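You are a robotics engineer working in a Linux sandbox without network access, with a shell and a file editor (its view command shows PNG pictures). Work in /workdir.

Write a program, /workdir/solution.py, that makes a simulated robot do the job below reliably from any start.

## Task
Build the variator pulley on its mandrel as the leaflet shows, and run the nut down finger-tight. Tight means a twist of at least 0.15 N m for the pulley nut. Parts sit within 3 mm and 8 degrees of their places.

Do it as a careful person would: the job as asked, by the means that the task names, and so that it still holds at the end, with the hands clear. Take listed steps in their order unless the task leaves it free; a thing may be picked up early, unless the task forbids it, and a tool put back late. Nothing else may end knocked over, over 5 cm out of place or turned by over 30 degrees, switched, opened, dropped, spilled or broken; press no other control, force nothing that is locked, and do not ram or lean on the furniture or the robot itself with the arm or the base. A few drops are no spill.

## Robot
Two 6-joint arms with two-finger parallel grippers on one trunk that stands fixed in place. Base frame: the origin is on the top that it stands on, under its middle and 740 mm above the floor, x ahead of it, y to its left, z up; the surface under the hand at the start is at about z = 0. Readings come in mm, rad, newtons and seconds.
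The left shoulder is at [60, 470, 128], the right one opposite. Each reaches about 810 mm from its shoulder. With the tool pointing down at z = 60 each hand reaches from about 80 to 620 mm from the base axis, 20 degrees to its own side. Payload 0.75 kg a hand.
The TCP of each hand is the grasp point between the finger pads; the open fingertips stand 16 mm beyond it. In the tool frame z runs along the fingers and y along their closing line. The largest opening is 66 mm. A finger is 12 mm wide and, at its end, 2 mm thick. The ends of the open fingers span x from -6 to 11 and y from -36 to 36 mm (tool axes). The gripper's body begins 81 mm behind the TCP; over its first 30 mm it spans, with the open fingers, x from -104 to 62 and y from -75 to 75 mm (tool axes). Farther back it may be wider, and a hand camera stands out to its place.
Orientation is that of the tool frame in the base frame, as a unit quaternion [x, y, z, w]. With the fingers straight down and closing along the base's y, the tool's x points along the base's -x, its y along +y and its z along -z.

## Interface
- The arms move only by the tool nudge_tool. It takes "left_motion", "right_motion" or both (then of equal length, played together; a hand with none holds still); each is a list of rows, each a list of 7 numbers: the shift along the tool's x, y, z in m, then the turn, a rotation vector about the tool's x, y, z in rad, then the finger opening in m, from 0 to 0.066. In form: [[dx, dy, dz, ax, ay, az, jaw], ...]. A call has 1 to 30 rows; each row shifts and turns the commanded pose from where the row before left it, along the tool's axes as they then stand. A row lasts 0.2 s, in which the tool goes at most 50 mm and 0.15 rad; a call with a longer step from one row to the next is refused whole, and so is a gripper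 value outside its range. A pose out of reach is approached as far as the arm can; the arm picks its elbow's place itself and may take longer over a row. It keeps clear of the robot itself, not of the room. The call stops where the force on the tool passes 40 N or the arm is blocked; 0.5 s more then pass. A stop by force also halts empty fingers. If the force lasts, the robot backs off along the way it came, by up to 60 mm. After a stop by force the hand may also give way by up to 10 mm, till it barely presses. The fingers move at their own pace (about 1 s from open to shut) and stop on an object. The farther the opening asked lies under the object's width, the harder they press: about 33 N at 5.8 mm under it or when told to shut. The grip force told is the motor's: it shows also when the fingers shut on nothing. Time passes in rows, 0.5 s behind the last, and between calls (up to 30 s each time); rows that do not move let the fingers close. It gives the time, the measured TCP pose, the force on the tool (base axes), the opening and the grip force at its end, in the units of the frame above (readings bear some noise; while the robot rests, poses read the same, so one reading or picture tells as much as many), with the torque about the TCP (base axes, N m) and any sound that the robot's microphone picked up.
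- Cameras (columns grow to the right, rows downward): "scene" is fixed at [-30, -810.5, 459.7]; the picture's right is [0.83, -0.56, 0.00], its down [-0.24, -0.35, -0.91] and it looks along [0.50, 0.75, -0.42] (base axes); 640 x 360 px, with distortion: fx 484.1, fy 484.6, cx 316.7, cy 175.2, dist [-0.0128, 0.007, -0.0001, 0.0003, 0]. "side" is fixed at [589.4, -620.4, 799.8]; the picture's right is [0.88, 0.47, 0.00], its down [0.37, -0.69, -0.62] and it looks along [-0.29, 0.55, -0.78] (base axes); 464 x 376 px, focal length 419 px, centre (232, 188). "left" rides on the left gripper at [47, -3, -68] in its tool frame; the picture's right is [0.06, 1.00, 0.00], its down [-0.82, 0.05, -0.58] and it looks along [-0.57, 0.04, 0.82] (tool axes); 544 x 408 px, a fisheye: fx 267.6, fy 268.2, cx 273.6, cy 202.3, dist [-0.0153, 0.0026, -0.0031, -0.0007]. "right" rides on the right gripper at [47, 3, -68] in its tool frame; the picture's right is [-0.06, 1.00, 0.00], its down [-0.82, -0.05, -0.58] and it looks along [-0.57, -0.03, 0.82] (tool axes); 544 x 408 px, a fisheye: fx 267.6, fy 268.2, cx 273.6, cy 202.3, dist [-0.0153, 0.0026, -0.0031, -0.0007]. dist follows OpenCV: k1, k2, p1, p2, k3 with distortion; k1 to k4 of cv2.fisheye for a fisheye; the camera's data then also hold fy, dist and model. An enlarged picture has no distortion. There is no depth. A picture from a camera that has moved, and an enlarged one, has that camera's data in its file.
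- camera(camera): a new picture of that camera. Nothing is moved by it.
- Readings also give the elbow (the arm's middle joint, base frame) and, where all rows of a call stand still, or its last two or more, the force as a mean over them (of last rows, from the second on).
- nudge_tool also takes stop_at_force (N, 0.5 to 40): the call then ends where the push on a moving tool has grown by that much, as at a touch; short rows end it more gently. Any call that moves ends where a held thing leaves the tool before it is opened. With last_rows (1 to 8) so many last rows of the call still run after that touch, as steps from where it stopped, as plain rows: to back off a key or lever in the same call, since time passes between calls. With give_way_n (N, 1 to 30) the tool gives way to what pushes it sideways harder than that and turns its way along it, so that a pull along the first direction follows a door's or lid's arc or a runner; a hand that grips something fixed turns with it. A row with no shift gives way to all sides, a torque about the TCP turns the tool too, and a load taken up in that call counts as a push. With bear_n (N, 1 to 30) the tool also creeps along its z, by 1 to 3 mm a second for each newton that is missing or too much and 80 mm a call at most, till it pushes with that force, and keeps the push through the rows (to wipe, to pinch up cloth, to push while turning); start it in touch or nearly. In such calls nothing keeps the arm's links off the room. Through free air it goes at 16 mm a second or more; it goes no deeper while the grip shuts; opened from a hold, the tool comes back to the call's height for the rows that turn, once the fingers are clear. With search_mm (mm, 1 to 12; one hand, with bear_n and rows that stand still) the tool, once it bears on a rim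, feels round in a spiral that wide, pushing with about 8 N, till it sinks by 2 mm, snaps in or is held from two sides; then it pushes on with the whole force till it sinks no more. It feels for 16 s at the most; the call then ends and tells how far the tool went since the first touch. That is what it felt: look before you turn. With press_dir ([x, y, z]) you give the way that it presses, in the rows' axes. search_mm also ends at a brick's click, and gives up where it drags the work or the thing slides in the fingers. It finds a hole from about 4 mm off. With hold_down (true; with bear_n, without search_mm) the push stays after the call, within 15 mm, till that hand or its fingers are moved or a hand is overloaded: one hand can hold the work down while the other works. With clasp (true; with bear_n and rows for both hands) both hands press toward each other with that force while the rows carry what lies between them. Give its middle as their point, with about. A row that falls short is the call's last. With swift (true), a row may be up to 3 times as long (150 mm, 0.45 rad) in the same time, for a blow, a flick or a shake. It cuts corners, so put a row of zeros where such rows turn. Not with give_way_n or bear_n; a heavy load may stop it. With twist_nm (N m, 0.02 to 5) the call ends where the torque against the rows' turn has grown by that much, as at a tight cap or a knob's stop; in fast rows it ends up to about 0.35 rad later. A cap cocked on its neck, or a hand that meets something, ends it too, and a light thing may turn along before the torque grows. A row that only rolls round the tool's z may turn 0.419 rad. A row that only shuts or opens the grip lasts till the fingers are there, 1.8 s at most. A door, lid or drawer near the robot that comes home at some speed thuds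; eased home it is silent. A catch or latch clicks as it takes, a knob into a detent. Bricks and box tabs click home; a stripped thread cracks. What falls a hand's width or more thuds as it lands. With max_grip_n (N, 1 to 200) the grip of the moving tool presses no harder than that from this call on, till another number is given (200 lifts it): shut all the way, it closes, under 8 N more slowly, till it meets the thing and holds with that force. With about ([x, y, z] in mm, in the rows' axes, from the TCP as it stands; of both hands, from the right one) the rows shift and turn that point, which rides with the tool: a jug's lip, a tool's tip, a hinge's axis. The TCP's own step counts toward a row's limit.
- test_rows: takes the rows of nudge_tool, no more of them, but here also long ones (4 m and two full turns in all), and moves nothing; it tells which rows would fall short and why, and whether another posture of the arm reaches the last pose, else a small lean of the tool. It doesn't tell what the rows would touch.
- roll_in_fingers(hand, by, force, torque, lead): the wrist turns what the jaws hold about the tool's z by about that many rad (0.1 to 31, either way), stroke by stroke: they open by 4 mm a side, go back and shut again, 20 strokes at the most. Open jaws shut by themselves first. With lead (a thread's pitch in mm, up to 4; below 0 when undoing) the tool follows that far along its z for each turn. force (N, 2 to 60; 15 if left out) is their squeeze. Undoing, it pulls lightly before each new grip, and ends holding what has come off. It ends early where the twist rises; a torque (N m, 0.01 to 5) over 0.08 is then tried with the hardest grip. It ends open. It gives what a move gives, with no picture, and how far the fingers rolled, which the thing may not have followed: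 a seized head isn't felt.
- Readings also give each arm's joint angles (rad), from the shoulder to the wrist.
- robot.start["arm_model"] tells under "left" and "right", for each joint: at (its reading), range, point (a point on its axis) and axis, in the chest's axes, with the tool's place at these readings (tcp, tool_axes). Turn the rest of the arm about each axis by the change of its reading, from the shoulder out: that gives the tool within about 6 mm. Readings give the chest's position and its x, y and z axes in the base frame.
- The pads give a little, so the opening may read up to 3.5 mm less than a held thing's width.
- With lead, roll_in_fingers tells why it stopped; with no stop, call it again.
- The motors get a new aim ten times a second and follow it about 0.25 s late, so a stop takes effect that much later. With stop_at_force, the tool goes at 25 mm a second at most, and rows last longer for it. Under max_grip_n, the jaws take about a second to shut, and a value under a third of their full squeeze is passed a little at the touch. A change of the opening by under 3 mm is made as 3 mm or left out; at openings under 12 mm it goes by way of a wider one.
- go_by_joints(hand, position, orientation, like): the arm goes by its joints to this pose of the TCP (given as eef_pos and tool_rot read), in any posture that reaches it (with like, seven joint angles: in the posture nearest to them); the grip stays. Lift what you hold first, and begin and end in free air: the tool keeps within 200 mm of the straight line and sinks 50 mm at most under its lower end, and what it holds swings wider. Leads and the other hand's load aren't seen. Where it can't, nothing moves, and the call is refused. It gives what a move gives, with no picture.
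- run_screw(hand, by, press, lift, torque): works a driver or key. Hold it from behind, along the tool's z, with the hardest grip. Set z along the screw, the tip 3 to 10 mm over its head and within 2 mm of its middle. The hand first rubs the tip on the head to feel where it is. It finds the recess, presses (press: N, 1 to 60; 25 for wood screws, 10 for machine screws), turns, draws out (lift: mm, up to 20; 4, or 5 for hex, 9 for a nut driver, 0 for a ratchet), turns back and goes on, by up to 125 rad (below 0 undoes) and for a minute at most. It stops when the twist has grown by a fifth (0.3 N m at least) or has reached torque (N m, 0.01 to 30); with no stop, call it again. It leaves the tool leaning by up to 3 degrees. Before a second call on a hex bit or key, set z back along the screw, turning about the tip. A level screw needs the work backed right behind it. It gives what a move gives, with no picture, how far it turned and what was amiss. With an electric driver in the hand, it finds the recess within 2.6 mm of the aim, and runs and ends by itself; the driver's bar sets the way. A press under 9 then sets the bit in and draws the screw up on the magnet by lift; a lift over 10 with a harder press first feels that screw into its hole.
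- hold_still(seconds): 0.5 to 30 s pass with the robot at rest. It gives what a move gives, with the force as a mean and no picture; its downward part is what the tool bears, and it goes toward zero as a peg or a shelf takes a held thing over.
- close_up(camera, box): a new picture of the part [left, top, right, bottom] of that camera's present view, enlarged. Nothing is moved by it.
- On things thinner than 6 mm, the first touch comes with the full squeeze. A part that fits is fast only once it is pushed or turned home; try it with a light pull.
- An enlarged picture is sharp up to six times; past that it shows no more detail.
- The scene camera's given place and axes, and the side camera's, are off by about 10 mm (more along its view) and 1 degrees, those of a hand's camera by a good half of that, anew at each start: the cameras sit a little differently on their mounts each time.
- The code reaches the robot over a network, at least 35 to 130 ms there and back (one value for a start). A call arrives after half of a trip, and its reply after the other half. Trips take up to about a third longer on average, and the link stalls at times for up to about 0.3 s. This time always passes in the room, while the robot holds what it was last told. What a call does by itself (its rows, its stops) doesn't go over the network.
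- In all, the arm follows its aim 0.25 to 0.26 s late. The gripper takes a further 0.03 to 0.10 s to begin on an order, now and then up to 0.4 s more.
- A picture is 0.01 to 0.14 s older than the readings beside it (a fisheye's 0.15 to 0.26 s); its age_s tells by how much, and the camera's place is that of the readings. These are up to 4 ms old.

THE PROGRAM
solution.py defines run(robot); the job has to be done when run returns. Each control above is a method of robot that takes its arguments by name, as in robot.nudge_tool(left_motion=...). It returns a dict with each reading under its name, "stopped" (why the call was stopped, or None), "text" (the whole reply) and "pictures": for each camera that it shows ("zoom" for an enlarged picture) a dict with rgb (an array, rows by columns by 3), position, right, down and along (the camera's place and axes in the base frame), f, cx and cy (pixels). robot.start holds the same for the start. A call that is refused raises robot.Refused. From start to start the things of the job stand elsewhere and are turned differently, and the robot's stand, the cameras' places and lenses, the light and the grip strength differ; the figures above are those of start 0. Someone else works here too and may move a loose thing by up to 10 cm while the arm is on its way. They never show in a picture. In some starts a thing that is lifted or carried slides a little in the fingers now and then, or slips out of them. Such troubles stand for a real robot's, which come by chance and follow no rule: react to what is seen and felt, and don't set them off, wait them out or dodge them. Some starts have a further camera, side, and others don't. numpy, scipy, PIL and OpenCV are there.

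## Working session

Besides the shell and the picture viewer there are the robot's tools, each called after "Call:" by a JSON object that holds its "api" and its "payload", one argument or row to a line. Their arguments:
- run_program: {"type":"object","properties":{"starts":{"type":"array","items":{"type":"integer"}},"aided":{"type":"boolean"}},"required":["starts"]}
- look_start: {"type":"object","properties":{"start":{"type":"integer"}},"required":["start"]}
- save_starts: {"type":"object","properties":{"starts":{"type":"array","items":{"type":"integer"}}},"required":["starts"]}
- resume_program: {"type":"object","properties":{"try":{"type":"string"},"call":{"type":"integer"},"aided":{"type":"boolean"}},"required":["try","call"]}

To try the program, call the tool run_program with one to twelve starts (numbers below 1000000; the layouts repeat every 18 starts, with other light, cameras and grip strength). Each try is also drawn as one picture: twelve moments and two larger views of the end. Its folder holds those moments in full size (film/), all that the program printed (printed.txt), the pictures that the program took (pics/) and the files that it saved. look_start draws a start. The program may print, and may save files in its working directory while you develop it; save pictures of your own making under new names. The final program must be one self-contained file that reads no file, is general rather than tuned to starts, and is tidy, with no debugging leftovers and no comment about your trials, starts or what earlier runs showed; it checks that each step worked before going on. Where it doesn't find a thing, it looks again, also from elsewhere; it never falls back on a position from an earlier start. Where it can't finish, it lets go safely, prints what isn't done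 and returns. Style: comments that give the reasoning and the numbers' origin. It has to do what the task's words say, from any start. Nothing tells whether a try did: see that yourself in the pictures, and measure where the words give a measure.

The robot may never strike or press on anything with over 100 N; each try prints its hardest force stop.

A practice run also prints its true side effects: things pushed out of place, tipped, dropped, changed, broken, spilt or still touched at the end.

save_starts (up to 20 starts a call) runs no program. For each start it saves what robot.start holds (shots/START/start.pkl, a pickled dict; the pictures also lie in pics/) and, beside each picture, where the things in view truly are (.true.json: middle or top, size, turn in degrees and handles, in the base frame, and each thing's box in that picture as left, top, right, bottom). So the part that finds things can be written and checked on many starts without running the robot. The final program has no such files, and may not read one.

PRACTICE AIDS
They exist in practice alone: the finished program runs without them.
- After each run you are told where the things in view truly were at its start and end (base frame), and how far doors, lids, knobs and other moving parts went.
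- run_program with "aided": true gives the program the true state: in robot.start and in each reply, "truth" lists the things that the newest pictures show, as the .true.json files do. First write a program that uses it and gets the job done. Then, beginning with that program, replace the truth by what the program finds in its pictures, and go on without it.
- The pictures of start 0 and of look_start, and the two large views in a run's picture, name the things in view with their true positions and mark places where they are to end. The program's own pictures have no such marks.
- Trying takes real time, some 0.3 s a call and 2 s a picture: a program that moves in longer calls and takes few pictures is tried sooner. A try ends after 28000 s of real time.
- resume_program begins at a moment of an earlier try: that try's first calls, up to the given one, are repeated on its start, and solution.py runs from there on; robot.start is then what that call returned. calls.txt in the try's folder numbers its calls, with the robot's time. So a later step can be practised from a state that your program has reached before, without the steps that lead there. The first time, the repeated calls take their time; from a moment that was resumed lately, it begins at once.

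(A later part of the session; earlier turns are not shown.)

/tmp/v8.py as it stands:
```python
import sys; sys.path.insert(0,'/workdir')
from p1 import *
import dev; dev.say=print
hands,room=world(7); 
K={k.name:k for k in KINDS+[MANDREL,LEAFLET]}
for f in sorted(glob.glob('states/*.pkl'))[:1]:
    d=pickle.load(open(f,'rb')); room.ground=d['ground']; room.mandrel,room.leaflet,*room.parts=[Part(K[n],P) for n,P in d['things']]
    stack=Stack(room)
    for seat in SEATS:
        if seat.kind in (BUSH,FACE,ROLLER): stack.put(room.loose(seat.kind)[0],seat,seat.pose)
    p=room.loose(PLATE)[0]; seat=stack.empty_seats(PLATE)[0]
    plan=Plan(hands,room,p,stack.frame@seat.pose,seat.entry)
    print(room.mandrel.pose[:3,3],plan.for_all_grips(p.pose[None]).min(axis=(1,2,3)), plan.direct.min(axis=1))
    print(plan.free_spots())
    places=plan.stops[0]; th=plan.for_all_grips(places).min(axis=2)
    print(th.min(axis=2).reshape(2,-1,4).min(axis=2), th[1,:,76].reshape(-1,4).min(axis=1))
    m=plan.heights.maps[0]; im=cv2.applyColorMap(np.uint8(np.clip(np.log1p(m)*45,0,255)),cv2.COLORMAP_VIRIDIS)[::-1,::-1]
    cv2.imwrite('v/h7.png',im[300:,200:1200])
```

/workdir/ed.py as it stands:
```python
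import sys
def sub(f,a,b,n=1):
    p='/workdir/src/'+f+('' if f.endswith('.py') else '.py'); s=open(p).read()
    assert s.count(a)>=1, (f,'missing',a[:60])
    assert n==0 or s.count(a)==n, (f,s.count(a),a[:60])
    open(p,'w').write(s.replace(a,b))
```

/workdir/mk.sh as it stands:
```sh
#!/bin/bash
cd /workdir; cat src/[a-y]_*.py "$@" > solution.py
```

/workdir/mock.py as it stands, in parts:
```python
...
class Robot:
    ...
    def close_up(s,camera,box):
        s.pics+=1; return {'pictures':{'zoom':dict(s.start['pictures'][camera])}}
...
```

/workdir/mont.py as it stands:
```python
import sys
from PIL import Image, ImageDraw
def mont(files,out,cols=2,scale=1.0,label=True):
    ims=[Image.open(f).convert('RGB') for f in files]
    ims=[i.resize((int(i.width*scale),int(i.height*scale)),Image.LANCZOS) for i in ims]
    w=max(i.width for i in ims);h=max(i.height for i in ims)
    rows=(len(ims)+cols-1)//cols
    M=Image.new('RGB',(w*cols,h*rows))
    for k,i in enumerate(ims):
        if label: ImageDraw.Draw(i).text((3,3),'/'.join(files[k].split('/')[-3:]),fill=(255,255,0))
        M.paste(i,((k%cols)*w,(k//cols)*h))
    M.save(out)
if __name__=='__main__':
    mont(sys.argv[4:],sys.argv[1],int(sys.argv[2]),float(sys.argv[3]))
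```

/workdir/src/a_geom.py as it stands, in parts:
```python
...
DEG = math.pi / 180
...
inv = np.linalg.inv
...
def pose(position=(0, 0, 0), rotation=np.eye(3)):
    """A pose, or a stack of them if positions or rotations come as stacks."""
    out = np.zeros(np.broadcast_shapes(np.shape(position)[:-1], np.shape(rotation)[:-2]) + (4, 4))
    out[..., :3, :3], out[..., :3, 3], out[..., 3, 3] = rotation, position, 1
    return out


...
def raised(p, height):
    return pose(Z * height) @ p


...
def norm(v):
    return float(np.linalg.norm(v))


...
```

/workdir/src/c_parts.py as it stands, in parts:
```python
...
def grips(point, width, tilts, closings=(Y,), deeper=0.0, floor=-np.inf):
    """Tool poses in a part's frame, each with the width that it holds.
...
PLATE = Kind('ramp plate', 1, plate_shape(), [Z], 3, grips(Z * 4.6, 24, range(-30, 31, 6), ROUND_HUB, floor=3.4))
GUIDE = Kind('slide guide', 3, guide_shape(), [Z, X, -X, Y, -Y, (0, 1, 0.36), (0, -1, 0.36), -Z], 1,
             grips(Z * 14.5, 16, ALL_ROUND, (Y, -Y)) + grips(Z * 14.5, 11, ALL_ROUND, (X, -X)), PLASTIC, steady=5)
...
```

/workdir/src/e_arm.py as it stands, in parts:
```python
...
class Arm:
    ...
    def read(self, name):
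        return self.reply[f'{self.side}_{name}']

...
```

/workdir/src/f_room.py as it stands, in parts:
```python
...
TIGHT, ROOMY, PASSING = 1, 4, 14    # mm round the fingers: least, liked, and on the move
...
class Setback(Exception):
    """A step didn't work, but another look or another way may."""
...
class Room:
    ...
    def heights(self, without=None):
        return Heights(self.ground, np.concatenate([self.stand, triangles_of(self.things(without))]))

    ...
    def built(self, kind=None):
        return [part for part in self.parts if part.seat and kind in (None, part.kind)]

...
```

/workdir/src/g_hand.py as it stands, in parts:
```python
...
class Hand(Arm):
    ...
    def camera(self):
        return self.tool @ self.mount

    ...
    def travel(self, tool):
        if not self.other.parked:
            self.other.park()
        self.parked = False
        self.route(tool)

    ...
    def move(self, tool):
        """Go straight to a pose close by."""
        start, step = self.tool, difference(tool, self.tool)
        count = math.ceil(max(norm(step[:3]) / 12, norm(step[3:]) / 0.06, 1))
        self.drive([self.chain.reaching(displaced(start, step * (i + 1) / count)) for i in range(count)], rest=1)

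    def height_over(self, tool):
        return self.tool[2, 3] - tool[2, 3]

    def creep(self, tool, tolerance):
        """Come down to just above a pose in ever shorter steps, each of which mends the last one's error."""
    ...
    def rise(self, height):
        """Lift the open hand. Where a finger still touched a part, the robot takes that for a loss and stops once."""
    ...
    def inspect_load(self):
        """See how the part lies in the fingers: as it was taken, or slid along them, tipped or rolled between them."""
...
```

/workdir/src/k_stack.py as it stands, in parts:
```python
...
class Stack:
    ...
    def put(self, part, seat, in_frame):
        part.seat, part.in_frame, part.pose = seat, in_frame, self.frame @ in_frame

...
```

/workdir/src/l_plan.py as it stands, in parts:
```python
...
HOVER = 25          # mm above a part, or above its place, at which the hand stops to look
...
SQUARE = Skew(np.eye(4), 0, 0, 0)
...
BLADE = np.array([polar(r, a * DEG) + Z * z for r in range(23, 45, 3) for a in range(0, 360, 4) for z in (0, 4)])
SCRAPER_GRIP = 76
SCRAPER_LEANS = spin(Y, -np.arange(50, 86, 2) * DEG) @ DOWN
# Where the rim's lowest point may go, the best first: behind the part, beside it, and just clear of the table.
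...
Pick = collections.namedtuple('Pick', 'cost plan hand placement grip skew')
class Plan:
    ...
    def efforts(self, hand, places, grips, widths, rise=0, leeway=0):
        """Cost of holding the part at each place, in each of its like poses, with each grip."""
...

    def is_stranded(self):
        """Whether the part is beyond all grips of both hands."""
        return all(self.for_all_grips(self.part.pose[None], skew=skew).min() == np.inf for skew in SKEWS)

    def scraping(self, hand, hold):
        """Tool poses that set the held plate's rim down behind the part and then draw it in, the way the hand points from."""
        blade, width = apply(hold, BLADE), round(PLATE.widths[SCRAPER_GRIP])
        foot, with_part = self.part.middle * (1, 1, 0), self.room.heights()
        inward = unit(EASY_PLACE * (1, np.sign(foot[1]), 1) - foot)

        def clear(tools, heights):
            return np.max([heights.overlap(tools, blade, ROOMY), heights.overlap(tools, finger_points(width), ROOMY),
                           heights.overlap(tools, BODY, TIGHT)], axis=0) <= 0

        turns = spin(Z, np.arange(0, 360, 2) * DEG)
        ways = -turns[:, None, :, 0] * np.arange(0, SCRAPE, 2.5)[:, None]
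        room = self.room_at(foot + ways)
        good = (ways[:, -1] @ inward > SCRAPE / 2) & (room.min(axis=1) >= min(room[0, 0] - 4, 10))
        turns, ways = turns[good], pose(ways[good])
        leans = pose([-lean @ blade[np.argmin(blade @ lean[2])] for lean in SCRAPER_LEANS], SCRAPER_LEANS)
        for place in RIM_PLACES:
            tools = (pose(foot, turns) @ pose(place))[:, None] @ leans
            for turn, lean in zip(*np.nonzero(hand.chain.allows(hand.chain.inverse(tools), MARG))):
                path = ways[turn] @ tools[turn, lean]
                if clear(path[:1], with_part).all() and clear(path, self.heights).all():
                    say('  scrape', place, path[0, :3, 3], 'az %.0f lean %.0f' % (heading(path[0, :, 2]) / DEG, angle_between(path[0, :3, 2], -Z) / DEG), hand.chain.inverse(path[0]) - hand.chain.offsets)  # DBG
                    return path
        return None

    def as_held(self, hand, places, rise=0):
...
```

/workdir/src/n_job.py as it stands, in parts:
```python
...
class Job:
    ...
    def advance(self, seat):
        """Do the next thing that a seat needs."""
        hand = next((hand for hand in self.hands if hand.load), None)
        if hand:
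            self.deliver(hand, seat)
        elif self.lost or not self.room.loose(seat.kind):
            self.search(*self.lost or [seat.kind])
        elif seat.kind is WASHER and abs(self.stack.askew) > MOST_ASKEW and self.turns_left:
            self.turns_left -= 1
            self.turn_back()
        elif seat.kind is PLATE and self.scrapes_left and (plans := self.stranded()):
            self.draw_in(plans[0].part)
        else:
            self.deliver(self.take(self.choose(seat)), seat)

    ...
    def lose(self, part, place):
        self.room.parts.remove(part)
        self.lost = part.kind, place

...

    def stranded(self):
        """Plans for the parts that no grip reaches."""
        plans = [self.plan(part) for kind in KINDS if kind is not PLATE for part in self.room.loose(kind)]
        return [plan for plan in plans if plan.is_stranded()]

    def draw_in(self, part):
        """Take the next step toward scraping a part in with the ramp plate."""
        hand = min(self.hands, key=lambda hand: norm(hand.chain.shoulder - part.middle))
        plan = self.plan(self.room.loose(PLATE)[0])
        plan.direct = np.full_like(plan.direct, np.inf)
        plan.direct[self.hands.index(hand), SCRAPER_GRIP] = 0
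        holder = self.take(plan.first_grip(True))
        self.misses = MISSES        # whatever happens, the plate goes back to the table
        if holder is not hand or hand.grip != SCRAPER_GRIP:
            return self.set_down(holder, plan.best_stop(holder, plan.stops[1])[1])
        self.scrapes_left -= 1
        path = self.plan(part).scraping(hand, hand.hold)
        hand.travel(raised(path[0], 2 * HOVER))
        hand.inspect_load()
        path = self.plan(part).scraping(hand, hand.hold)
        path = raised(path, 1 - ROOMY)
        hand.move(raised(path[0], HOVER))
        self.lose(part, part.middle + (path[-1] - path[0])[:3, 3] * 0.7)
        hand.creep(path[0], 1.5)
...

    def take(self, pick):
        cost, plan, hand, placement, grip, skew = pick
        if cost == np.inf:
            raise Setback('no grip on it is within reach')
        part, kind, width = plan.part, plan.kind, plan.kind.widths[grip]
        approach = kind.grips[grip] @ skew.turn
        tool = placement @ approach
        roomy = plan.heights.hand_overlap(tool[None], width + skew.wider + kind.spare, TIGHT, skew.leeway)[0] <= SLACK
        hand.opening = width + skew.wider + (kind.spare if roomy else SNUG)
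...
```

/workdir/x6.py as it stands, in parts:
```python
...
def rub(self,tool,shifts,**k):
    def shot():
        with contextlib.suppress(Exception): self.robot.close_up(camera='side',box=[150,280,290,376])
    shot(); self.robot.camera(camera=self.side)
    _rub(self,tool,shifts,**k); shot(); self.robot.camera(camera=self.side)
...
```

View /workdir/v/h7.png

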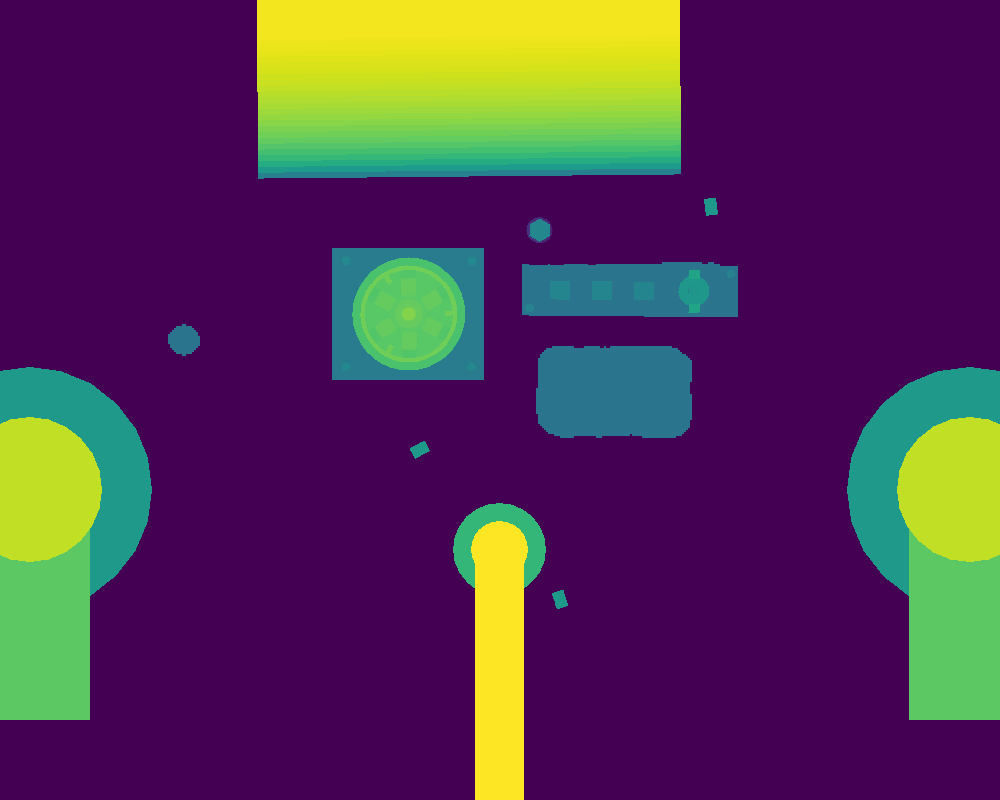

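```bash
cd /workdir && cat src/k_stack.py; sed -n 1,30p src/c_parts.py
```

```text
# --------------------------------------------------------------------------
# The pulley on its mandrel.
# --------------------------------------------------------------------------

class Seat:
    """A place in the stack's frame, and how far above it a part that comes down first meets something."""

    def __init__(self, kind, placement, entry):
        self.kind, self.pose, self.entry = kind, placement, entry


PLATE_Z = SEAT_Z + BUSH_HEIGHT
WASHER_Z = PLATE_Z + PLATE_HEIGHT
TIGHT_Z = WASHER_Z + WASHER_HEIGHT      # the nut's foot when it is run down
THREAD_Z = 98.2                         # and when it rests on the start of the thread
MOST_OFFSET = 2 * DEG                   # between notch and rib: 1.3 mm, which a guide's tapered ends can make up
DRAWN_YAW = -88.5 * DEG                 # of a rib in the leaflet, less the 1.5 degrees that the nut drags it round
MOST_ASKEW = 2.5 * DEG                  # 1.6 mm at the guides, about half of what is allowed
SEATS = ([Seat(BUSH, pose(Z * SEAT_Z), TIP_Z - SEAT_Z), Seat(FACE, pose(Z * SEAT_Z), BUSH_HEIGHT)]
         # A roller lies across its channel, at the inner end of the slope.
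         + [Seat(ROLLER, turned(Z * a * DEG) @ pose((26.8, 0, SEAT_Z + 23.4), spin(X, 90 * DEG)), 9) for a in range(30, 360, 60)]
         + [Seat(PLATE, pose(Z * PLATE_Z), TIP_Z - PLATE_Z)]
         + [Seat(GUIDE, turned(Z * a * DEG) @ pose((37.1, 0, SEAT_Z + 25.5)), 12.5) for a in range(0, 360, 120)]
         + [Seat(WASHER, pose(Z * WASHER_Z), TIP_Z - WASHER_Z), Seat(NUT, pose(Z * THREAD_Z), TIP_Z - THREAD_Z)])


class Stack:
    """Its frame stands at the mandrel's foot, with x toward a rib of the sliding face."""

    def __init__(self, room):
        self.room = room
        self.frame = room.mandrel.pose @ turned(Z * DRAWN_YAW)

    @property
    def askew(self):
        """How far the pulley is turned from the way the leaflet draws it."""
        return wrap(heading((inv(self.room.mandrel.pose) @ self.frame)[:, 0]) - DRAWN_YAW, 120 * DEG)

    @property
    def middle(self):
        return apply(self.frame, Z * 70)

    def distance(self, point):
        return norm((point - self.middle)[:2])

    def empty_seats(self, kind=None):
        return [seat for seat in SEATS if kind in (None, seat.kind) and all(part.seat is not seat for part in self.room.parts)]

    def model(self, without=None):
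        """Rollers, guides and the nut have play, so they only hide things; their edges would mislead."""
        shape = Shape().add(POST, np.eye(4))
        for part in self.room.built():
            if part is not without:
                shape.add(part.kind.shape, part.in_frame, edges=part.kind not in (ROLLER, GUIDE, NUT))
        return Kind('stack', 1, shape, [Z], 3)

    def put(self, part, seat, in_frame):
        part.seat, part.in_frame, part.pose = seat, in_frame, self.frame @ in_frame

    def look(self, hand):
        return hand.look(self.middle, 62)

    def locate(self, view, height, hiding=NOTHING):
        """Set the frame by a picture, so that it is right at that height for the hand that took it."""
        turns = (0, -5, 5, -10, 10, -20, 20) if self.room.built(FACE) else (0,)
        point, model = apply(self.frame, Z * height), self.model()
        fit = best_fits(view, model, [self.frame @ turned(Z * a * DEG) for a in turns],
                        [10, 10, 5, 0.4, 0.4, 6], 12, hiding, keep=len(turns), frame=pose(point))[0]
        say('  stack', round(fit.match, 2), round(fit.support), apply(fit.pose, Z * height) - point, difference(fit.pose, self.frame)[3:] / DEG)  # DBG
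        keep('stack', view, [(model.shape, fit.pose)])  # DBG
        if fit.match < 0.5:
            raise Setback('the mandrel does not look as it should')
        self.frame = upright(apply(fit.pose, Z * height) - Z * height, heading(fit.pose[:, 0]))
        self.room.mandrel.pose[:3, 3] = self.frame[:3, 3]
        for part in self.room.built():
            part.pose = self.frame @ part.in_frame

    def inspect(self, view, part, spread, steps=(np.eye(4),)):
        """Fit a part against the rest, from where it should be or from such steps off it. The pose is told in the frame."""
        dump('inspect', view, self, part)  # DBG
        self.locate(view, part.middle[2])
        hiding = apply(self.frame, self.model(without=part).shape.triangles)
        scale = view.scale(part.middle)
        fit = max((fit_edges([Sight(view, part.kind.shape, hiding)], part.pose @ step, spread, pose(part.middle),
                             reaches=(2.5 * scale, 1.7 * scale, scale, 3, 2)) for step in steps), key=lambda fit: fit.match)
        keep('seated', view, [(part.kind.shape, fit.pose), (self.model(without=part).shape, self.frame)])  # DBG
        # An empty channel or notch has much the same edges as a full one, but not its colour.
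        coloured = view.coloured(part.kind, fit.pose, hiding)
        say('   colour', round(coloured, 2))  # DBG
        fit = fit._replace(match=fit.match * (coloured > LEAST_COLOUR))
        return fit._replace(pose=inv(self.frame) @ part.kind.equivalent(fit.pose, part.pose))

    def confirms(self, view, part):
        """Whether a picture shows a part in its seat.

        One picture tells little about depth. The post or a rib holds a part sideways, so
        what is off is taken to be its height; only a roller could be off sideways instead.
        """
        kind, seat = part.kind, part.seat.pose
        fit = self.inspect(view, part, [1.5, 1.5, 0.2, 1.5, 1.5, 2] if kind is ROLLER else [0.4, 0.4, 3, 3, 3, 4])
        there = kind.equivalent(fit.pose, seat)
        shift, tilt = kind.mismatch(there, seat)[0], angle_between(there[:3, 2], seat[:3, 2])
        say('  SEATED', kind.name, round(fit.match, 2), round(fit.support), round(shift, 1), round(tilt / DEG, 1), difference(there, seat) / [1, 1, 1, DEG, DEG, DEG])  # DBG
        good = fit.match > 0.63 and fit.support > 45 and shift < 3.2 and tilt < 7 * DEG
        if good and kind in (PLATE, NUT):
            self.put(part, part.seat, upright(seat[:3, 3], heading(there[:, 0])))
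        if good and kind is PLATE:
            self.check_ribs(view, part)
        return good

    def check_ribs(self, view, plate):
        """The plate counts as loose, to be put on anew, unless its notches stand over the ribs."""
        face, hiding = self.room.built(FACE)[0], np.concatenate([plate.triangles, apply(self.frame, POST.triangles)])
        fit = max((fit_edges([Sight(view, FACE.shape, hiding)], face.pose @ turned(Z * a * DEG), [0.3, 0.3, 0.3, 0.1, 0.1, 2],
                             pose(face.middle), reaches=(6, 4, 3, 2)) for a in range(-8, 9, 2)), key=lambda fit: fit.support)
        self.frame = self.frame @ turned(Z * heading((inv(face.pose) @ fit.pose)[:, 0]))
        plate.in_frame = inv(self.frame) @ plate.pose
        say('  RIBS', round(fit.match, 2), round(heading(plate.in_frame[:, 0]) / DEG, 1))  # DBG
        if abs(heading(plate.in_frame[:, 0])) > MOST_OFFSET:
            plate.seat = None

    def adopt(self, view, kind):
        """Take in a missing part if a picture shows it in an empty seat."""
        for seat in self.empty_seats(kind):
            part = Part(kind, self.frame @ seat.pose)
            self.put(part, seat, seat.pose)
            self.room.parts.append(part)
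            with contextlib.suppress(Setback):
                if self.confirms(view, part):
                    return True
            self.room.parts.remove(part)
        return False

    def perches(self, kind):
        """Where a part may have come to rest on the pulley: caught on the post, or lying on top."""
        ring = apply(self.frame, [polar(33, a * DEG) for a in range(30, 360, 60)])
        seat = self.empty_seats(kind)[0]
        foot = seat.pose[2, 3]
        on_post = [] if kind in (ROLLER, GUIDE) else apply(self.frame, Z * np.arange(foot, foot + seat.entry + 4, 8)[:, None])
        return [*on_post, *(ring + Z * self.room.heights().under(ring)[:, None])]


# --------------------------------------------------------------------------
# The things, as measured from enlarged pictures. A part has z along its axis
# (or up, as it is built in) and its origin at the middle of its foot.
# --------------------------------------------------------------------------

SEAT_Z = 44.4          # top of the fixed face's cone, on which the bush stands
TIP_Z = 101.9          # end of the mandrel's thread
BUSH_HEIGHT = 33.0
PLATE_HEIGHT = 10.6
WASHER_HEIGHT = 3.0
TRAY_Z, BAR_Y = 8.0, -64.0     # a tray's thickness; the place of the bar across the narrow one
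RIB_TOP = 38.0         # above the sliding face's foot, like its rim
TIP = pose((3.3, 0, 16), rot(Y * 4.05 * DEG))   # middle of the fingers' ends, and their lean, in the tool


def post_shape():
    """The round part of the mandrel: the fixed face, the shaft and its thread."""
    shape = Shape().lathe([(0, 29.3), (56, 29.3), (56, 32.2), (40, 36.2), (6.85, SEAT_Z)], 32)
    shape.lathe([(6.85, SEAT_Z), (6.85, 86.6), (5.95, 87.6), (5.95, 100.4), (4.9, TIP_Z), (0, TIP_Z)], 16)
    shape.circle(56, 32.2, 2.5).circle(56, 29.3, 5).circle(6.85, SEAT_Z).circle(4.9, TIP_Z, 0.6)
    return shape.flanks(6.85, 46, 86).flanks(5.95, 89, 100, 0.7)


def bolt_shape(z):
    return Shape().block(hexagon(4.2, z), hexagon(4.2, z + 3.5)).outline(hexagon(4.2, z + 3.5), 1.4)


def mandrel_shape():
```

```bash
cd /workdir && python3 - <<'EOF'
from ed import sub
s=open('src/n_job.py').read()
a=s.index("    def stranded(self"); b=s.index("    def take(self")
s=s[:a]+'''    def stranded(self):
        """A part that no grip reaches, if there is one and the plate lies on top to be borrowed."""
        if self.scrapes_left and self.room.built(PLATE) and not self.room.built(GUIDE):
            return next((part for part in self.room.parts if not part.seat and self.plan(part).is_stranded()), None)
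        return None

    def draw_in(self, part):
        """Take the ramp plate off the mandrel again, and scrape a part in with its rim."""
        hand = min(self.hands, key=lambda hand: norm(hand.chain.shoulder - part.middle))
        plan, plate = self.plan(part), self.room.built(PLATE)[0]
        path = plan.scraping(hand, inv(PLATE.grips[SCRAPER_GRIP]))
        plate.seat = None
        self.take(self.plan(plate).grip_as(hand, SCRAPER_GRIP))
        hand.travel(raised(path[0], 2 * HOVER))
        hand.inspect_load()
        path = raised(plan.scraping(hand, hand.hold), 1 - ROOMY)
        hand.move(raised(path[0], HOVER))
        self.lose(part, part.middle + (path[-1] - path[0])[:3, 3] * 0.7)
        hand.creep(path[0], 1.5)
        hand.rub(path[0], (path - path[0])[:, :3, 3], push=hand.height_over(path[0]))
        hand.rise(2 * HOVER)

'''+s[b:]
open('src/n_job.py','w').write(s)
sub('n_job','''        elif seat.kind is PLATE and self.scrapes_left and (plans := self.stranded()):
            self.draw_in(plans[0].part)
''','''        elif part := self.stranded():
            self.scrapes_left -= 1
            self.draw_in(part)
''')
sub('l_plan','''    def is_stranded(self):''','''    def grip_as(self, hand, grip):
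        """The cheapest way for one hand to take the part with one grip."""
        cost = self.efforts(hand, self.part.pose[None], self.kind.grips[[grip]], self.kind.widths[[grip]], self.entry).ravel()
        return Pick(cost.min(), self, hand, self.part.pose @ self.kind.symmetries[cost.argmin()], grip, SQUARE)

    def is_stranded(self):''')
sub('l_plan','''                    return path
        return None
''','''                    return path
        raise Setback(f'a {self.kind.name} is out of reach')
''')
sub('l_plan','''        foot, with_part = self.part.middle * (1, 1, 0), self.room.heights()
''','''        foot, with_part = self.part.middle * (1, 1, 0), self.room.heights(hand.load)
''')
EOF
cat >> /tmp/v8.py <<'EOF'
    stack.put(p,seat,seat.pose); p.seat=None
    plan=Plan(hands,room,p,stack.frame@seat.pose,seat.entry)
    for g in (54,65,76,87,75): print(g,plan.efforts(hands[1], p.pose[None], PLATE.grips[[g]], PLATE.widths[[g]], seat.entry).ravel())
EOF
OMP_NUM_THREADS=1 timeout 300 python3 -u /tmp/v8.py | tail -5
```

```text
54 [inf inf inf]
65 [inf inf inf]
76 [inf inf inf]
87 [1.33  inf  inf]
75 [inf inf inf]
```

```bash
cd /workdir && python3 - <<'EOF'
from ed import sub
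sub('l_plan','''    def grip_as(self, hand, grip):
        """The cheapest way for one hand to take the part with one grip."""
        cost = self.efforts(hand, self.part.pose[None], self.kind.grips[[grip]], self.kind.widths[[grip]], self.entry).ravel()
        return Pick(cost.min(), self, hand, self.part.pose @ self.kind.symmetries[cost.argmin()], grip, SQUARE)
''','''    def grip_as(self, hand, grips):
        """The cheapest way for one hand to take the part with one of some grips."""
        cost = self.efforts(hand, self.part.pose[None], self.kind.grips[grips], self.kind.widths[grips], self.entry)[0]
        same, grip = np.unravel_index(cost.argmin(), cost.shape)
        return Pick(cost.min(), self, hand, self.part.pose @ self.kind.symmetries[same], grips[grip], SQUARE)
''')
sub('l_plan',"SCRAPER_GRIP = 76\n","SCRAPER_GRIPS = np.flatnonzero(PLATE.grips[:, 2, 0] > math.sin(29 * DEG))    # with the rim far out on the camera's side\n")
sub('l_plan',"round(PLATE.widths[SCRAPER_GRIP])","round(PLATE.widths[0])")
sub('n_job',"PLATE.grips[SCRAPER_GRIP]","PLATE.grips[SCRAPER_GRIPS[0]]")
sub('n_job',"grip_as(hand, SCRAPER_GRIP)","grip_as(hand, SCRAPER_GRIPS)")
EOF
cat >> /tmp/v8.py <<'EOF'
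    print(SCRAPER_GRIPS,plan.efforts(hands[1], p.pose[None], PLATE.grips[SCRAPER_GRIPS], PLATE.widths[SCRAPER_GRIPS], seat.entry)[0])
EOF
OMP_NUM_THREADS=1 timeout 300 python3 -u /tmp/v8.py | tail -3; cat > x6.py <<'EOF'

_rub=Hand.rub
def rub(self,tool,shifts,**k):
    def shot():
        with contextlib.suppress(Exception): self.robot.close_up(camera='side',box=[150,280,290,376])
    if len(shifts)<20: return _rub(self,tool,shifts,**k)
    shot(); self.robot.camera(camera=self.side)
    _rub(self,tool,shifts,**k); shot(); self.robot.camera(camera=self.side)
Hand.rub=rub
EOF
./mk.sh x1.py x6.py
```

```text
[10 21 32 43 54 65 76 87] [[ inf  inf  inf  inf  inf  inf  inf 1.33]
 [1.21 1.8   inf  inf  inf  inf  inf  inf]
 [ inf  inf  inf  inf  inf  inf  inf  inf]]
```

Call:
{"api": "run_program", "payload": {
  "starts": [7,25,43]
}}

```text
start 7: the program ran to its end; ended at 1595 s after 907 calls; force stops 0; side effects: none; picture: runs/049_start7/film.png
truly, at the start (base frame, mm): steel bush middle [332.0, 207.0, 17.0], turned -57.0 degrees; sliding pulley face middle [208.0, 309.0, 19.0], turned 175.0 degrees; ramp plate middle [377.0, 472.0, 5.0], turned 92.0 degrees; roller weight middle [141.0, -70.0, 17.0], turned -90.0 degrees; roller weight middle [141.0, -115.0, 17.0], turned -90.0 degrees; roller weight middle [141.0, -160.0, 17.0], turned -90.0 degrees; roller weight middle [179.0, -70.0, 17.0], turned -90.0 degrees; roller weight middle [179.0, -115.0, 17.0], turned -90.0 degrees; roller weight middle [179.0, -160.0, 17.0], turned -90.0 degrees; slide guide middle [106.0, 79.0, 10.0], turned 28.0 degrees; slide guide middle [346.0, -212.0, 10.0], turned 96.0 degrees; slide guide middle [-45.0, -60.0, 10.0], turned 108.0 degrees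; thick washer middle [267.0, -194.0, 18.0], turned -90.0 degrees; pulley nut middle [327.0, -40.0, 7.0], turned -60.0 degrees; leaflet middle [471.0, 30.0, 133.0], turned -89.0 degrees
truly, at the end (base frame, mm): steel bush middle [240.0, 90.0, 61.0], turned -22.0 degrees; sliding pulley face middle [240.0, 90.0, 63.0], turned 121.0 degrees; ramp plate middle [240.0, 90.0, 82.0], turned 0.0 degrees; roller weight middle [226.0, 112.0, 67.0], turned -59.0 degrees; roller weight middle [227.0, 68.0, 67.0], turned -120.0 degrees; roller weight middle [214.0, 90.0, 67.0], turned 1.0 degrees; roller weight middle [253.0, 68.0, 67.0], turned -59.0 degrees; roller weight middle [266.0, 91.0, 67.0], turned 1.0 degrees; roller weight middle [252.0, 113.0, 67.0], turned -120.0 degrees; slide guide middle [272.0, 108.0, 80.0], turned 30.0 degrees; slide guide middle [240.0, 53.0, 80.0], turned -90.0 degrees; slide guide middle [208.0, 109.0, 80.0], turned 150.0 degrees; thick washer middle [240.0, 91.0, 89.0], turned -52.0 degrees; pulley nut middle [240.0, 90.0, 97.0], turned -109.0 degrees
steel bush: the left hand was stopped: stopped in row 4 (left hand): the held thing left the tool; the commanded pose is now the measured one
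slide guide: it stuck 10 mm above its seat
The pulley is built, and the nut is down and tight with about 0.33 N m.

start 25: the program ran to its end; ended at 939 s after 538 calls; force stops 0; side effects: none; picture: runs/049_start25/film.png
truly, at the start (base frame, mm): steel bush middle [332.0, 207.0, 17.0], turned -57.0 degrees; sliding pulley face middle [208.0, 309.0, 19.0], turned 175.0 degrees; ramp plate middle [377.0, 472.0, 5.0], turned 92.0 degrees; roller weight middle [141.0, -70.0, 17.0], turned -90.0 degrees; roller weight middle [141.0, -115.0, 17.0], turned -90.0 degrees; roller weight middle [141.0, -160.0, 17.0], turned -90.0 degrees; roller weight middle [179.0, -70.0, 17.0], turned -90.0 degrees; roller weight middle [179.0, -115.0, 17.0], turned -90.0 degrees; roller weight middle [179.0, -160.0, 17.0], turned -90.0 degrees; slide guide middle [106.0, 79.0, 10.0], turned 28.0 degrees; slide guide middle [346.0, -212.0, 10.0], turned 96.0 degrees; slide guide middle [-45.0, -60.0, 10.0], turned 108.0 degrees; thick washer middle [267.0, -194.0, 18.0], turned -90.0 degrees; pulley nut middle [327.0, -40.0, 7.0], turned -60.0 degrees; leaflet middle [471.0, 30.0, 133.0], turned -89.0 degrees
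truly, at the end (base frame, mm): steel bush middle [240.0, 90.0, 61.0], turned -46.0 degrees; sliding pulley face middle [239.0, 89.0, 63.0], turned 122.0 degrees; ramp plate middle [240.0, 90.0, 82.0], turned 2.0 degrees; roller weight middle [225.0, 111.0, 67.0], turned -57.0 degrees; roller weight middle [227.0, 66.0, 67.0], turned -118.0 degrees; roller weight middle [213.0, 88.0, 67.0], turned -177.0 degrees; roller weight middle [254.0, 68.0, 67.0], turned -58.0 degrees; roller weight middle [265.0, 90.0, 67.0], turned 3.0 degrees; roller weight middle [252.0, 112.0, 67.0], turned -118.0 degrees; slide guide middle [271.0, 110.0, 80.0], turned 34.0 degrees; slide guide middle [241.0, 53.0, 80.0], turned -88.0 degrees; slide guide middle [27.0, -67.0, 8.0], turned 140.0 degrees; thick washer middle [267.0, -194.0, 18.0], turned -90.0 degrees; pulley nut middle [327.0, -40.0, 7.0], turned -60.0 degrees
slide guide: a slide guide is out of reach
slide guide: a slide guide is out of reach
slide guide: no grip on it is within reach
slide guide: no grip on it is within reach
slide guide: no grip on it is within reach
slide guide: no grip on it is within reach
slide guide: no grip on it is within reach
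slide guide: no grip on it is within reach
slide guide: no grip on it is within reach
slide guide: no grip on it is within reach
slide guide: no grip on it is within reach
slide guide: no grip on it is within reach
slide guide: no grip on it is within reach
slide guide: no grip on it is within reach
slide guide: no grip on it is within reach
slide guide: no grip on it is within reach
slide guide: no grip on it is within reach
slide guide: no grip on it is within reach
Not done: the slide guide could not be built in. Still to do: 1 x slide guide, 1 x washer, 1 x nut, tightening the nut.

start 43: the program ran to its end; ended at 914 s after 546 calls; force stops 0; side effects: none; picture: runs/049_start43/film.png
truly, at the start (base frame, mm): steel bush middle [332.0, 207.0, 17.0], turned -57.0 degrees; sliding pulley face middle [208.0, 309.0, 19.0], turned 175.0 degrees; ramp plate middle [377.0, 472.0, 5.0], turned 92.0 degrees; roller weight middle [141.0, -70.0, 17.0], turned -90.0 degrees; roller weight middle [141.0, -115.0, 17.0], turned -90.0 degrees; roller weight middle [141.0, -160.0, 17.0], turned -90.0 degrees; roller weight middle [179.0, -70.0, 17.0], turned -90.0 degrees; roller weight middle [179.0, -115.0, 17.0], turned -90.0 degrees; roller weight middle [179.0, -160.0, 17.0], turned -90.0 degrees; slide guide middle [106.0, 79.0, 10.0], turned 28.0 degrees; slide guide middle [346.0, -212.0, 10.0], turned 96.0 degrees; slide guide middle [-45.0, -60.0, 10.0], turned 108.0 degrees; thick washer middle [267.0, -194.0, 18.0], turned -90.0 degrees; pulley nut middle [327.0, -40.0, 7.0], turned -60.0 degrees; leaflet middle [471.0, 30.0, 133.0], turned -89.0 degrees
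truly, at the end (base frame, mm): steel bush middle [240.0, 90.0, 61.0], turned -43.0 degrees; sliding pulley face middle [240.0, 90.0, 63.0], turned 124.0 degrees; ramp plate middle [240.0, 90.0, 82.0], turned 3.0 degrees; roller weight middle [226.0, 112.0, 67.0], turned -56.0 degrees; roller weight middle [228.0, 67.0, 67.0], turned -116.0 degrees; roller weight middle [214.0, 89.0, 67.0], turned 4.0 degrees; roller weight middle [255.0, 69.0, 67.0], turned -56.0 degrees; roller weight middle [266.0, 92.0, 67.0], turned -176.0 degrees; roller weight middle [252.0, 113.0, 67.0], turned -117.0 degrees; slide guide middle [271.0, 111.0, 80.0], turned 33.0 degrees; slide guide middle [242.0, 53.0, 80.0], turned -88.0 degrees; slide guide middle [-45.0, -60.0, 10.0], turned 108.0 degrees; thick washer middle [267.0, -194.0, 18.0], turned -90.0 degrees; pulley nut middle [327.0, -40.0, 7.0], turned -60.0 degrees
slide guide: a slide guide is out of reach
slide guide: a slide guide is out of reach
slide guide: a slide guide is out of reach
slide guide: no grip on it is within reach
slide guide: no grip on it is within reach
slide guide: no grip on it is within reach
slide guide: no grip on it is within reach
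slide guide: no grip on it is within reach
slide guide: no grip on it is within reach
slide guide: no grip on it is within reach
slide guide: no grip on it is within reach
slide guide: no grip on it is within reach
slide guide: no grip on it is within reach
slide guide: no grip on it is within reach
slide guide: no grip on it is within reach
slide guide: no grip on it is within reach
slide guide: no grip on it is within reach
slide guide: no grip on it is within reach
slide guide: no grip on it is within reach
Not done: the slide guide could not be built in. Still to do: 1 x slide guide, 1 x washer, 1 x nut, tightening the nut.
```

```bash
cd /workdir && for s in 7 25 43; do echo == $s; grep -n "survey" runs/049_start$s/out.txt | grep -o "('slide guide', array(\[ *-[^)]*)\|array(\[[^)]*)\]$"; awk '/RIBS/{f=1} f' runs/049_start$s/out.txt | grep -v "\[k\|colour\|firm\|stack" | cut -c1-190 | head -64; done
```

```text
== 7
('slide guide', array([-50.2  , -60.896,  10.677])
array([ 0.496,  0.396, -0.382, -1.015,  1.399,  2.601])]
  RIBS 0.75 -0.1
  scrape (20, 21, 4) [-47.597 -82.941  51.687] az 158 lean 78 [ 1.332  0.484  2.215  1.636  1.292 -2.735]
  hover 0.84 247 [ 0.615  0.539 -0.742  0.2    0.113 -0.012]
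   creep 66.7 5.43
   creep 32.1 0.38
   creep 15.3 0.52
   creep 6.5 0.66
   creep 2.4 0.35
   sink 1.4 [-0.096  0.627  1.871] [1.2, 2.4, 4.0]
   sink -0.1 [-0.27   0.416  0.037] [1.8, 3.3, 5.3]
  grip 23.1 29.7 [-0.527  0.495  0.038]
  hold 0.82 227 [ 0.121 -0.091  0.121 -0.224 -0.057 -0.103] 23.1
  hold 0.81 219 [-0.086  0.056  0.025  0.371 -0.017  0.115] 23.1
  scrape (20, 18, 4) [-47.599 -83.045  51.079] az 158 lean 78 [ 1.332  0.486  2.215  1.637  1.292 -2.737]
   creep 24.1 0.08
   creep 13.8 2.92
   creep 6.4 1.27
   creep 2.7 1.49
   wiggle [ 62.387 -28.335  -0.222] [-7.0, -3.4, 1.6]
deliver right True [234.322  90.242  77.284] lean 30
  hold 0.82 228 [ 0.072 -0.032 -0.048 -0.423  0.103 -0.266] 23.1
   creep 11.0 1.94
   creep 5.9 1.06
   creep 0.8 0.60
   sink 22.3 [ 1.317 -0.779 21.328] [1.3, 3.1, 1.7]
   sink 17.3 [ 1.432 -0.733 17.954] [1.3, 1.8, 3.8]
   sink 12.3 [ 1.709 -0.369 13.284] [0.7, 1.9, 2.4]
   sink 7.3 [1.664 0.188 8.028] [-0.7, 1.8, 3.2]
   sink 2.3 [ 0.599 -0.147  3.435] [0.9, 2.1, 2.4]
   sink -2.7 [ 0.417 -0.17  -0.523] [0.1, 0.3, 6.8]
   sink -4.2 [ 0.356 -0.032 -0.53 ] [0.5, -0.3, 8.2]
  SEATED ramp plate 0.82 222 0.8 0.0 [-0.031  0.49  -0.616  0.046  0.011  1.024]
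  RIBS 0.81 0.8
search slide guide [  0.1   -81.219  10.677]
examine [  8. -78.   0.] 20 [('slide guide', 0.73, 97), ('slide guide', 0.73, 96), ('slide guide', 0.62, 72)]
choose slide guide 4.6 right 17 skew [0. 0. 0.] [ 342.578 -211.575    9.575] 826.7
  hover 0.78 97 [-0.21  -0.203  0.07  -0.374 -0.137 -0.59 ]
   creep 31.9 4.68
   creep 14.2 2.93
   creep 5.9 0.84
   creep 2.2 0.77
   sink 1.2 [-0.747  0.559  1.532] [1.5, 0.4, 4.1]
   sink -0.3 [-0.41   0.749 -0.231] [0.9, 0.1, 3.9]
  grip 15.1 30.3 [-0.403  0.231 -0.437]
  hold 0.66 56 [-1.422 -0.45   1.865  0.982 -2.782  0.461] 15.1
deliver right False [180. -10.   0.] lean 7
  hold 0.66 57 [ 0.012  0.015 -0.045 -0.137 -0.195  0.011] 15.1
   creep 24.3 1.83
   creep 11.2 1.17
   creep 4.3 1.26
   creep 0.3 0.53
   sink -1.7 [-0.097  1.472 -1.128] [1.3, 3.3, 7.7]
   sink -4.5 [ 0.289  2.186 -1.171] [-0.1, -0.4, 10.0]
choose slide guide 0.6 left 126 skew [0. 0. 0.] [180. -10.  10.] 857.6
  hover 0.86 93 [-1.251  1.266  0.45   0.287 -0.49   0.478]
   creep 32.3 2.36
   creep 14.9 2.83
   creep 6.2 0.68
   creep 1.7 0.50
   sink 0.7 [0.243 0.688 0.486] [-1.1, 4.7, 2.6]
  grip 9.9 29.6 [0.314 0.516 0.079]
  hold 0.7 56 [-0.681  0.155  0.358 -0.818  1.099  0.595] 9.9
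deliver left True [230.83   53.608  69.811] lean 2
  hold 0.78 68 [-0.402 -0.05  -0.209  0.4   -2.044 -0.241] 9.9
== 25
('slide guide', array([-51.539, -62.754,   9.269])
array([ 0.756,  0.278, -0.209, -1.348,  1.296,  3.754])]
  RIBS 0.72 0.5
  scrape (20, 21, 4) [-48.936 -84.799  51.687] az 158 lean 78 [ 1.33   0.483  2.219  1.646  1.292 -2.759]
  hover 0.85 259 [-0.756 -0.111 -1.018 -0.38   0.565  0.076]
   creep 63.7 1.86
   creep 31.2 3.00
   creep 14.8 0.58
   creep 6.0 0.54
   creep 1.2 0.92
   sink 0.2 [0.341 0.096 0.03 ] [5.0, 6.7, 7.5]
  grip 23.0 28.2 [0.246 0.208 0.228]
  hold 0.83 239 [ 0.667  0.213  0.129 -0.592 -0.125 -0.168] 23.0
  hold 0.82 241 [ 0.28   0.051  0.309  2.15   0.348 -2.616] 22.7
  scrape (20, 18, 4) [-48.019 -84.561  52.317] az 158 lean 78 [ 1.327  0.482  2.218  1.643  1.293 -2.756]
   creep 25.0 0.68
   creep 12.0 0.42
   creep 4.8 0.41
   creep 0.9 0.53
   wiggle [ 61.644 -27.972   0.738] [-8.7, -2.5, 3.7]
deliver right True [233.495  89.871  77.188] lean 30
  hold 0.84 253 [ 0.081 -0.001 -0.008 -0.165  0.124 -0.445] 22.7
   creep 12.8 1.67
   creep 5.9 0.04
   creep 2.2 0.53
   creep -0.2 0.38
   sink 21.3 [-0.581  0.101 21.732] [1.1, 1.8, 3.7]
   sink 16.3 [-0.524  0.164 17.092] [0.4, 2.5, 3.4]
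   sink 11.3 [-0.782  0.067 12.702] [1.4, 2.5, 2.7]
   sink 6.3 [-0.422  0.524  7.344] [0.6, 1.5, 2.8]
   sink 1.3 [-0.834  1.096  2.994] [0.2, 2.9, 3.6]
   sink -3.0 [-0.709  1.372 -0.262] [2.3, 2.7, 5.8]
   sink -4.5 [-0.574  1.715 -0.652] [3.1, 5.0, 8.6]
  SEATED ramp plate 0.85 262 0.2 0.7 [ 0.06  -0.009 -0.166 -0.594 -0.376  0.112]
  RIBS 0.82 0.7
search slide guide [ -1.239 -83.077   9.269]
examine [ 22. -68.   0.] 22 [('slide guide', 0.72, 91), ('slide guide', 0.72, 91), ('slide guide', 0.72, 90)]
SETBACK a slide guide is out of reach
SETBACK a slide guide is out of reach
choose slide guide 1.4 right 53 skew [0. 0. 0.] [ 341.633 -211.404    9.512] 782.0
  hover 0.82 125 [ 0.736 -0.154  0.195 -0.152 -0.93  -0.303]
   creep 35.1 0.76
   creep 16.8 0.18
   creep 7.0 0.33
   creep 2.8 0.59
   sink 1.8 [ 0.781 -0.315  1.903] [0.9, 0.9, 4.6]
   sink 0.0 [ 0.403 -0.522  0.468] [0.9, 0.9, 4.3]
  grip 15.4 27.7 [ 0.302 -0.682 -0.055]
  hold 0.74 94 [-0.061  0.146  0.866  0.172  1.316 -0.273] 15.4
deliver right True [234.354  52.671  68.991] lean 11
  hold 0.76 100 [ 0.164 -0.034 -0.123  0.044  0.169  0.48 ] 15.4
   creep 33.2 0.11
   creep 16.1 0.41
   creep 6.4 0.07
   creep 1.2 0.81
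   creep -1.1 0.48
   sink 8.4 [-0.129  0.368  8.376] [0.4, 3.1, 3.1]
   sink 3.4 [-0.208  0.074  2.365] [1.6, 2.7, 3.5]
   sink -1.6 [ 0.031  0.33  -0.872] [2.6, 4.2, 6.4]
   sink -3.1 [-0.047  0.191 -1.776] [4.2, 8.7, 11.1]
   sink -4.6 [ 0.025  0.248 -1.932] [3.9, 7.5, 10.9]
  SEATED slide guide 0.86 105 0.9 1.7 [ 0.174 -0.504  0.731 -0.191 -1.649 -0.489]
choose slide guide 5.9 left 90 skew [15.  0.  0.] [99.397 78.278 10.639] 818.4
  hover 0.8 131 [-0.619  0.971  0.114  0.392 -0.748 -0.074]
   creep 34.0 2.11
   creep 16.0 0.95
== 43
('slide guide', array([-49.893, -59.616,  11.414])
array([ 0.384,  0.488, -0.604, -1.021,  1.526,  2.525])]
  RIBS 0.73 -0.4
SETBACK a slide guide is out of reach
SETBACK a slide guide is out of reach
SETBACK a slide guide is out of reach
choose slide guide 4.9 right 17 skew [0. 0. 0.] [ 343.482 -211.925   10.173] 729.2
  hover 0.79 99 [-0.06   0.293 -0.759  0.89  -0.346 -0.333]
   creep 34.5 4.89
   creep 17.0 2.48
   creep 7.7 1.42
   creep 4.0 0.67
   creep 0.5 1.20
   sink 0.0 [0.533 0.323 0.084] [1.9, 0.6, 5.4]
  grip 15.4 24.3 [-0.005  0.151 -0.773]
  hold 0.68 68 [-0.592 -0.081  0.186 -0.028 -0.139  0.104] 15.4
deliver right False [180. -10.   0.] lean 10
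  hold 0.67 63 [-0.979 -0.046  0.677  0.08  -2.039 -0.088] 15.4
   creep 20.5 0.36
   creep 9.4 0.87
   creep 2.5 0.77
   sink 0.5 [-0.768 -0.493  0.188] [1.4, 1.2, 2.7]
   sink -4.5 [-0.592  1.17  -0.397] [1.6, 3.6, 11.3]
choose slide guide 0.6 left 126 skew [0. 0. 0.] [180. -10.  10.] 762.1
  hover 0.84 144 [-1.941  0.73   0.97   1.363  0.426 -0.642]
   creep 36.3 0.90
   creep 17.5 0.30
   creep 7.9 0.11
   creep 3.7 0.11
   sink 2.7 [-0.168 -0.216  2.596] [0.7, -2.9, 3.9]
   sink 0.0 [-0.136 -0.414 -0.231] [1.1, -2.0, 3.8]
  grip 9.9 24.2 [-0.551  0.815 -2.086]
  hold 0.78 69 [ 0.232 -0.148  0.59   0.018  2.173  0.593] 9.9
deliver left True [235.561  53.333  70.195] lean 2
  hold 0.83 77 [ 0.072  0.072 -0.021 -0.124  0.303 -0.338] 9.9
   creep 33.8 0.97
   creep 15.2 0.88
   creep 6.7 1.18
   creep 1.7 0.99
   creep -0.8 0.46
   sink 8.7 [-0.355  0.654  9.347] [0.3, -1.1, 4.9]
   sink 3.7 [-0.396  0.052  3.916] [0.1, -2.1, 4.2]
   sink -1.3 [-0.187 -0.319 -0.733] [-0.3, -1.7, 5.9]
   sink -3.0 [-0.343 -1.11  -1.09 ] [0.9, -3.2, 7.9]
  SEATED slide guide 0.85 91 1.6 0.3 [ 0.276 -0.105  1.591  0.004 -0.286 -0.298]
choose slide guide 5.6 left 90 skew [15.  0.  0.] [102.017  79.913  10.694] 802.8
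  hover 0.81 135 [-1.549 -0.396  0.135 -0.02  -0.698 -0.612]
   creep 35.1 2.08
   creep 16.2 1.18
   creep 6.8 1.10
   creep 2.6 0.16
   sink 1.6 [-2.627  0.078 -0.043] [-0.4, 0.6, 3.3]
  grip 11.0 24.1 [-2.284 -0.973 -0.23 ]
  hold 0.72 67 [ 0.133 -1.135  1.985  1.787  1.636  0.247] 9.9
deliver left True [266.723 109.727  69.596] lean 3
  hold 0.8 75 [-0.123 -0.003  0.431 -0.024  0.146  0.422] 9.9
   creep 34.2 0.61
   creep 14.3 0.43
   creep 5.2 0.88
   creep 1.8 0.32
   sink 11.3 [-0.477  0.229 11.601] [0.8, -0.6, 3.4]
   sink 6.3 [-0.575  0.396  6.739] [0.6, -0.9, 3.7]
   sink 1.3 [-0.8    0.717  2.148] [1.7, -1.4, 5.1]
   sink -3.0 [-0.845  0.717 -1.683] [0.4, -3.2, 7.4]
   sink -4.5 [-0.133  0.557 -2.039] [1.6, -1.7, 10.8]
  SEATED slide guide 0.85 92 1.3 0.2 [-0.44  -0.287  1.218 -0.022  0.21  -0.09 ]
```

```bash
cd /workdir && for s in 7 25; do ls runs/049_start$s/pics | grep -v json | grep "right" | tail -8 | tr '\n' ' '; echo; grep -n "camera\|close_up" runs/049_start$s/calls.txt | grep -B1 -A1 "side" | cut -c1-120; done
```

```text
000_right.png 028_right.png 030_right.png 032_right.png 035_right.png 521_right.png 525_right.png 547_right.png 
000_right.png 028_right.png 030_right.png 033_right.png 036_right.png 460_right.png 464_right.png 487_right.png 
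```

```bash
cd /workdir && ls runs/049_start7/pics | grep "^52" | tr '\n' ' '; ls runs/049_start25/pics | grep "^46\|^459" | tr '\n' ' '; python3 mont.py v/s7.png 4 0.8 runs/049_start7/pics/{520_zoom,521_right,524_zoom,525_right}.png runs/049_start25/pics/{459_zoom,460_right,463_zoom,464_right}.png
```

```text
520_zoom.json 520_zoom.png 521_right.json 521_right.png 524_zoom.json 524_zoom.png 525_right.json 525_right.png 529_zoom.json 529_zoom.png 459_zoom.json 459_zoom.png 460_right.json 460_right.png 463_zoom.json 463_zoom.png 464_right.json 464_right.png 468_zoom.json 468_zoom.png 
```

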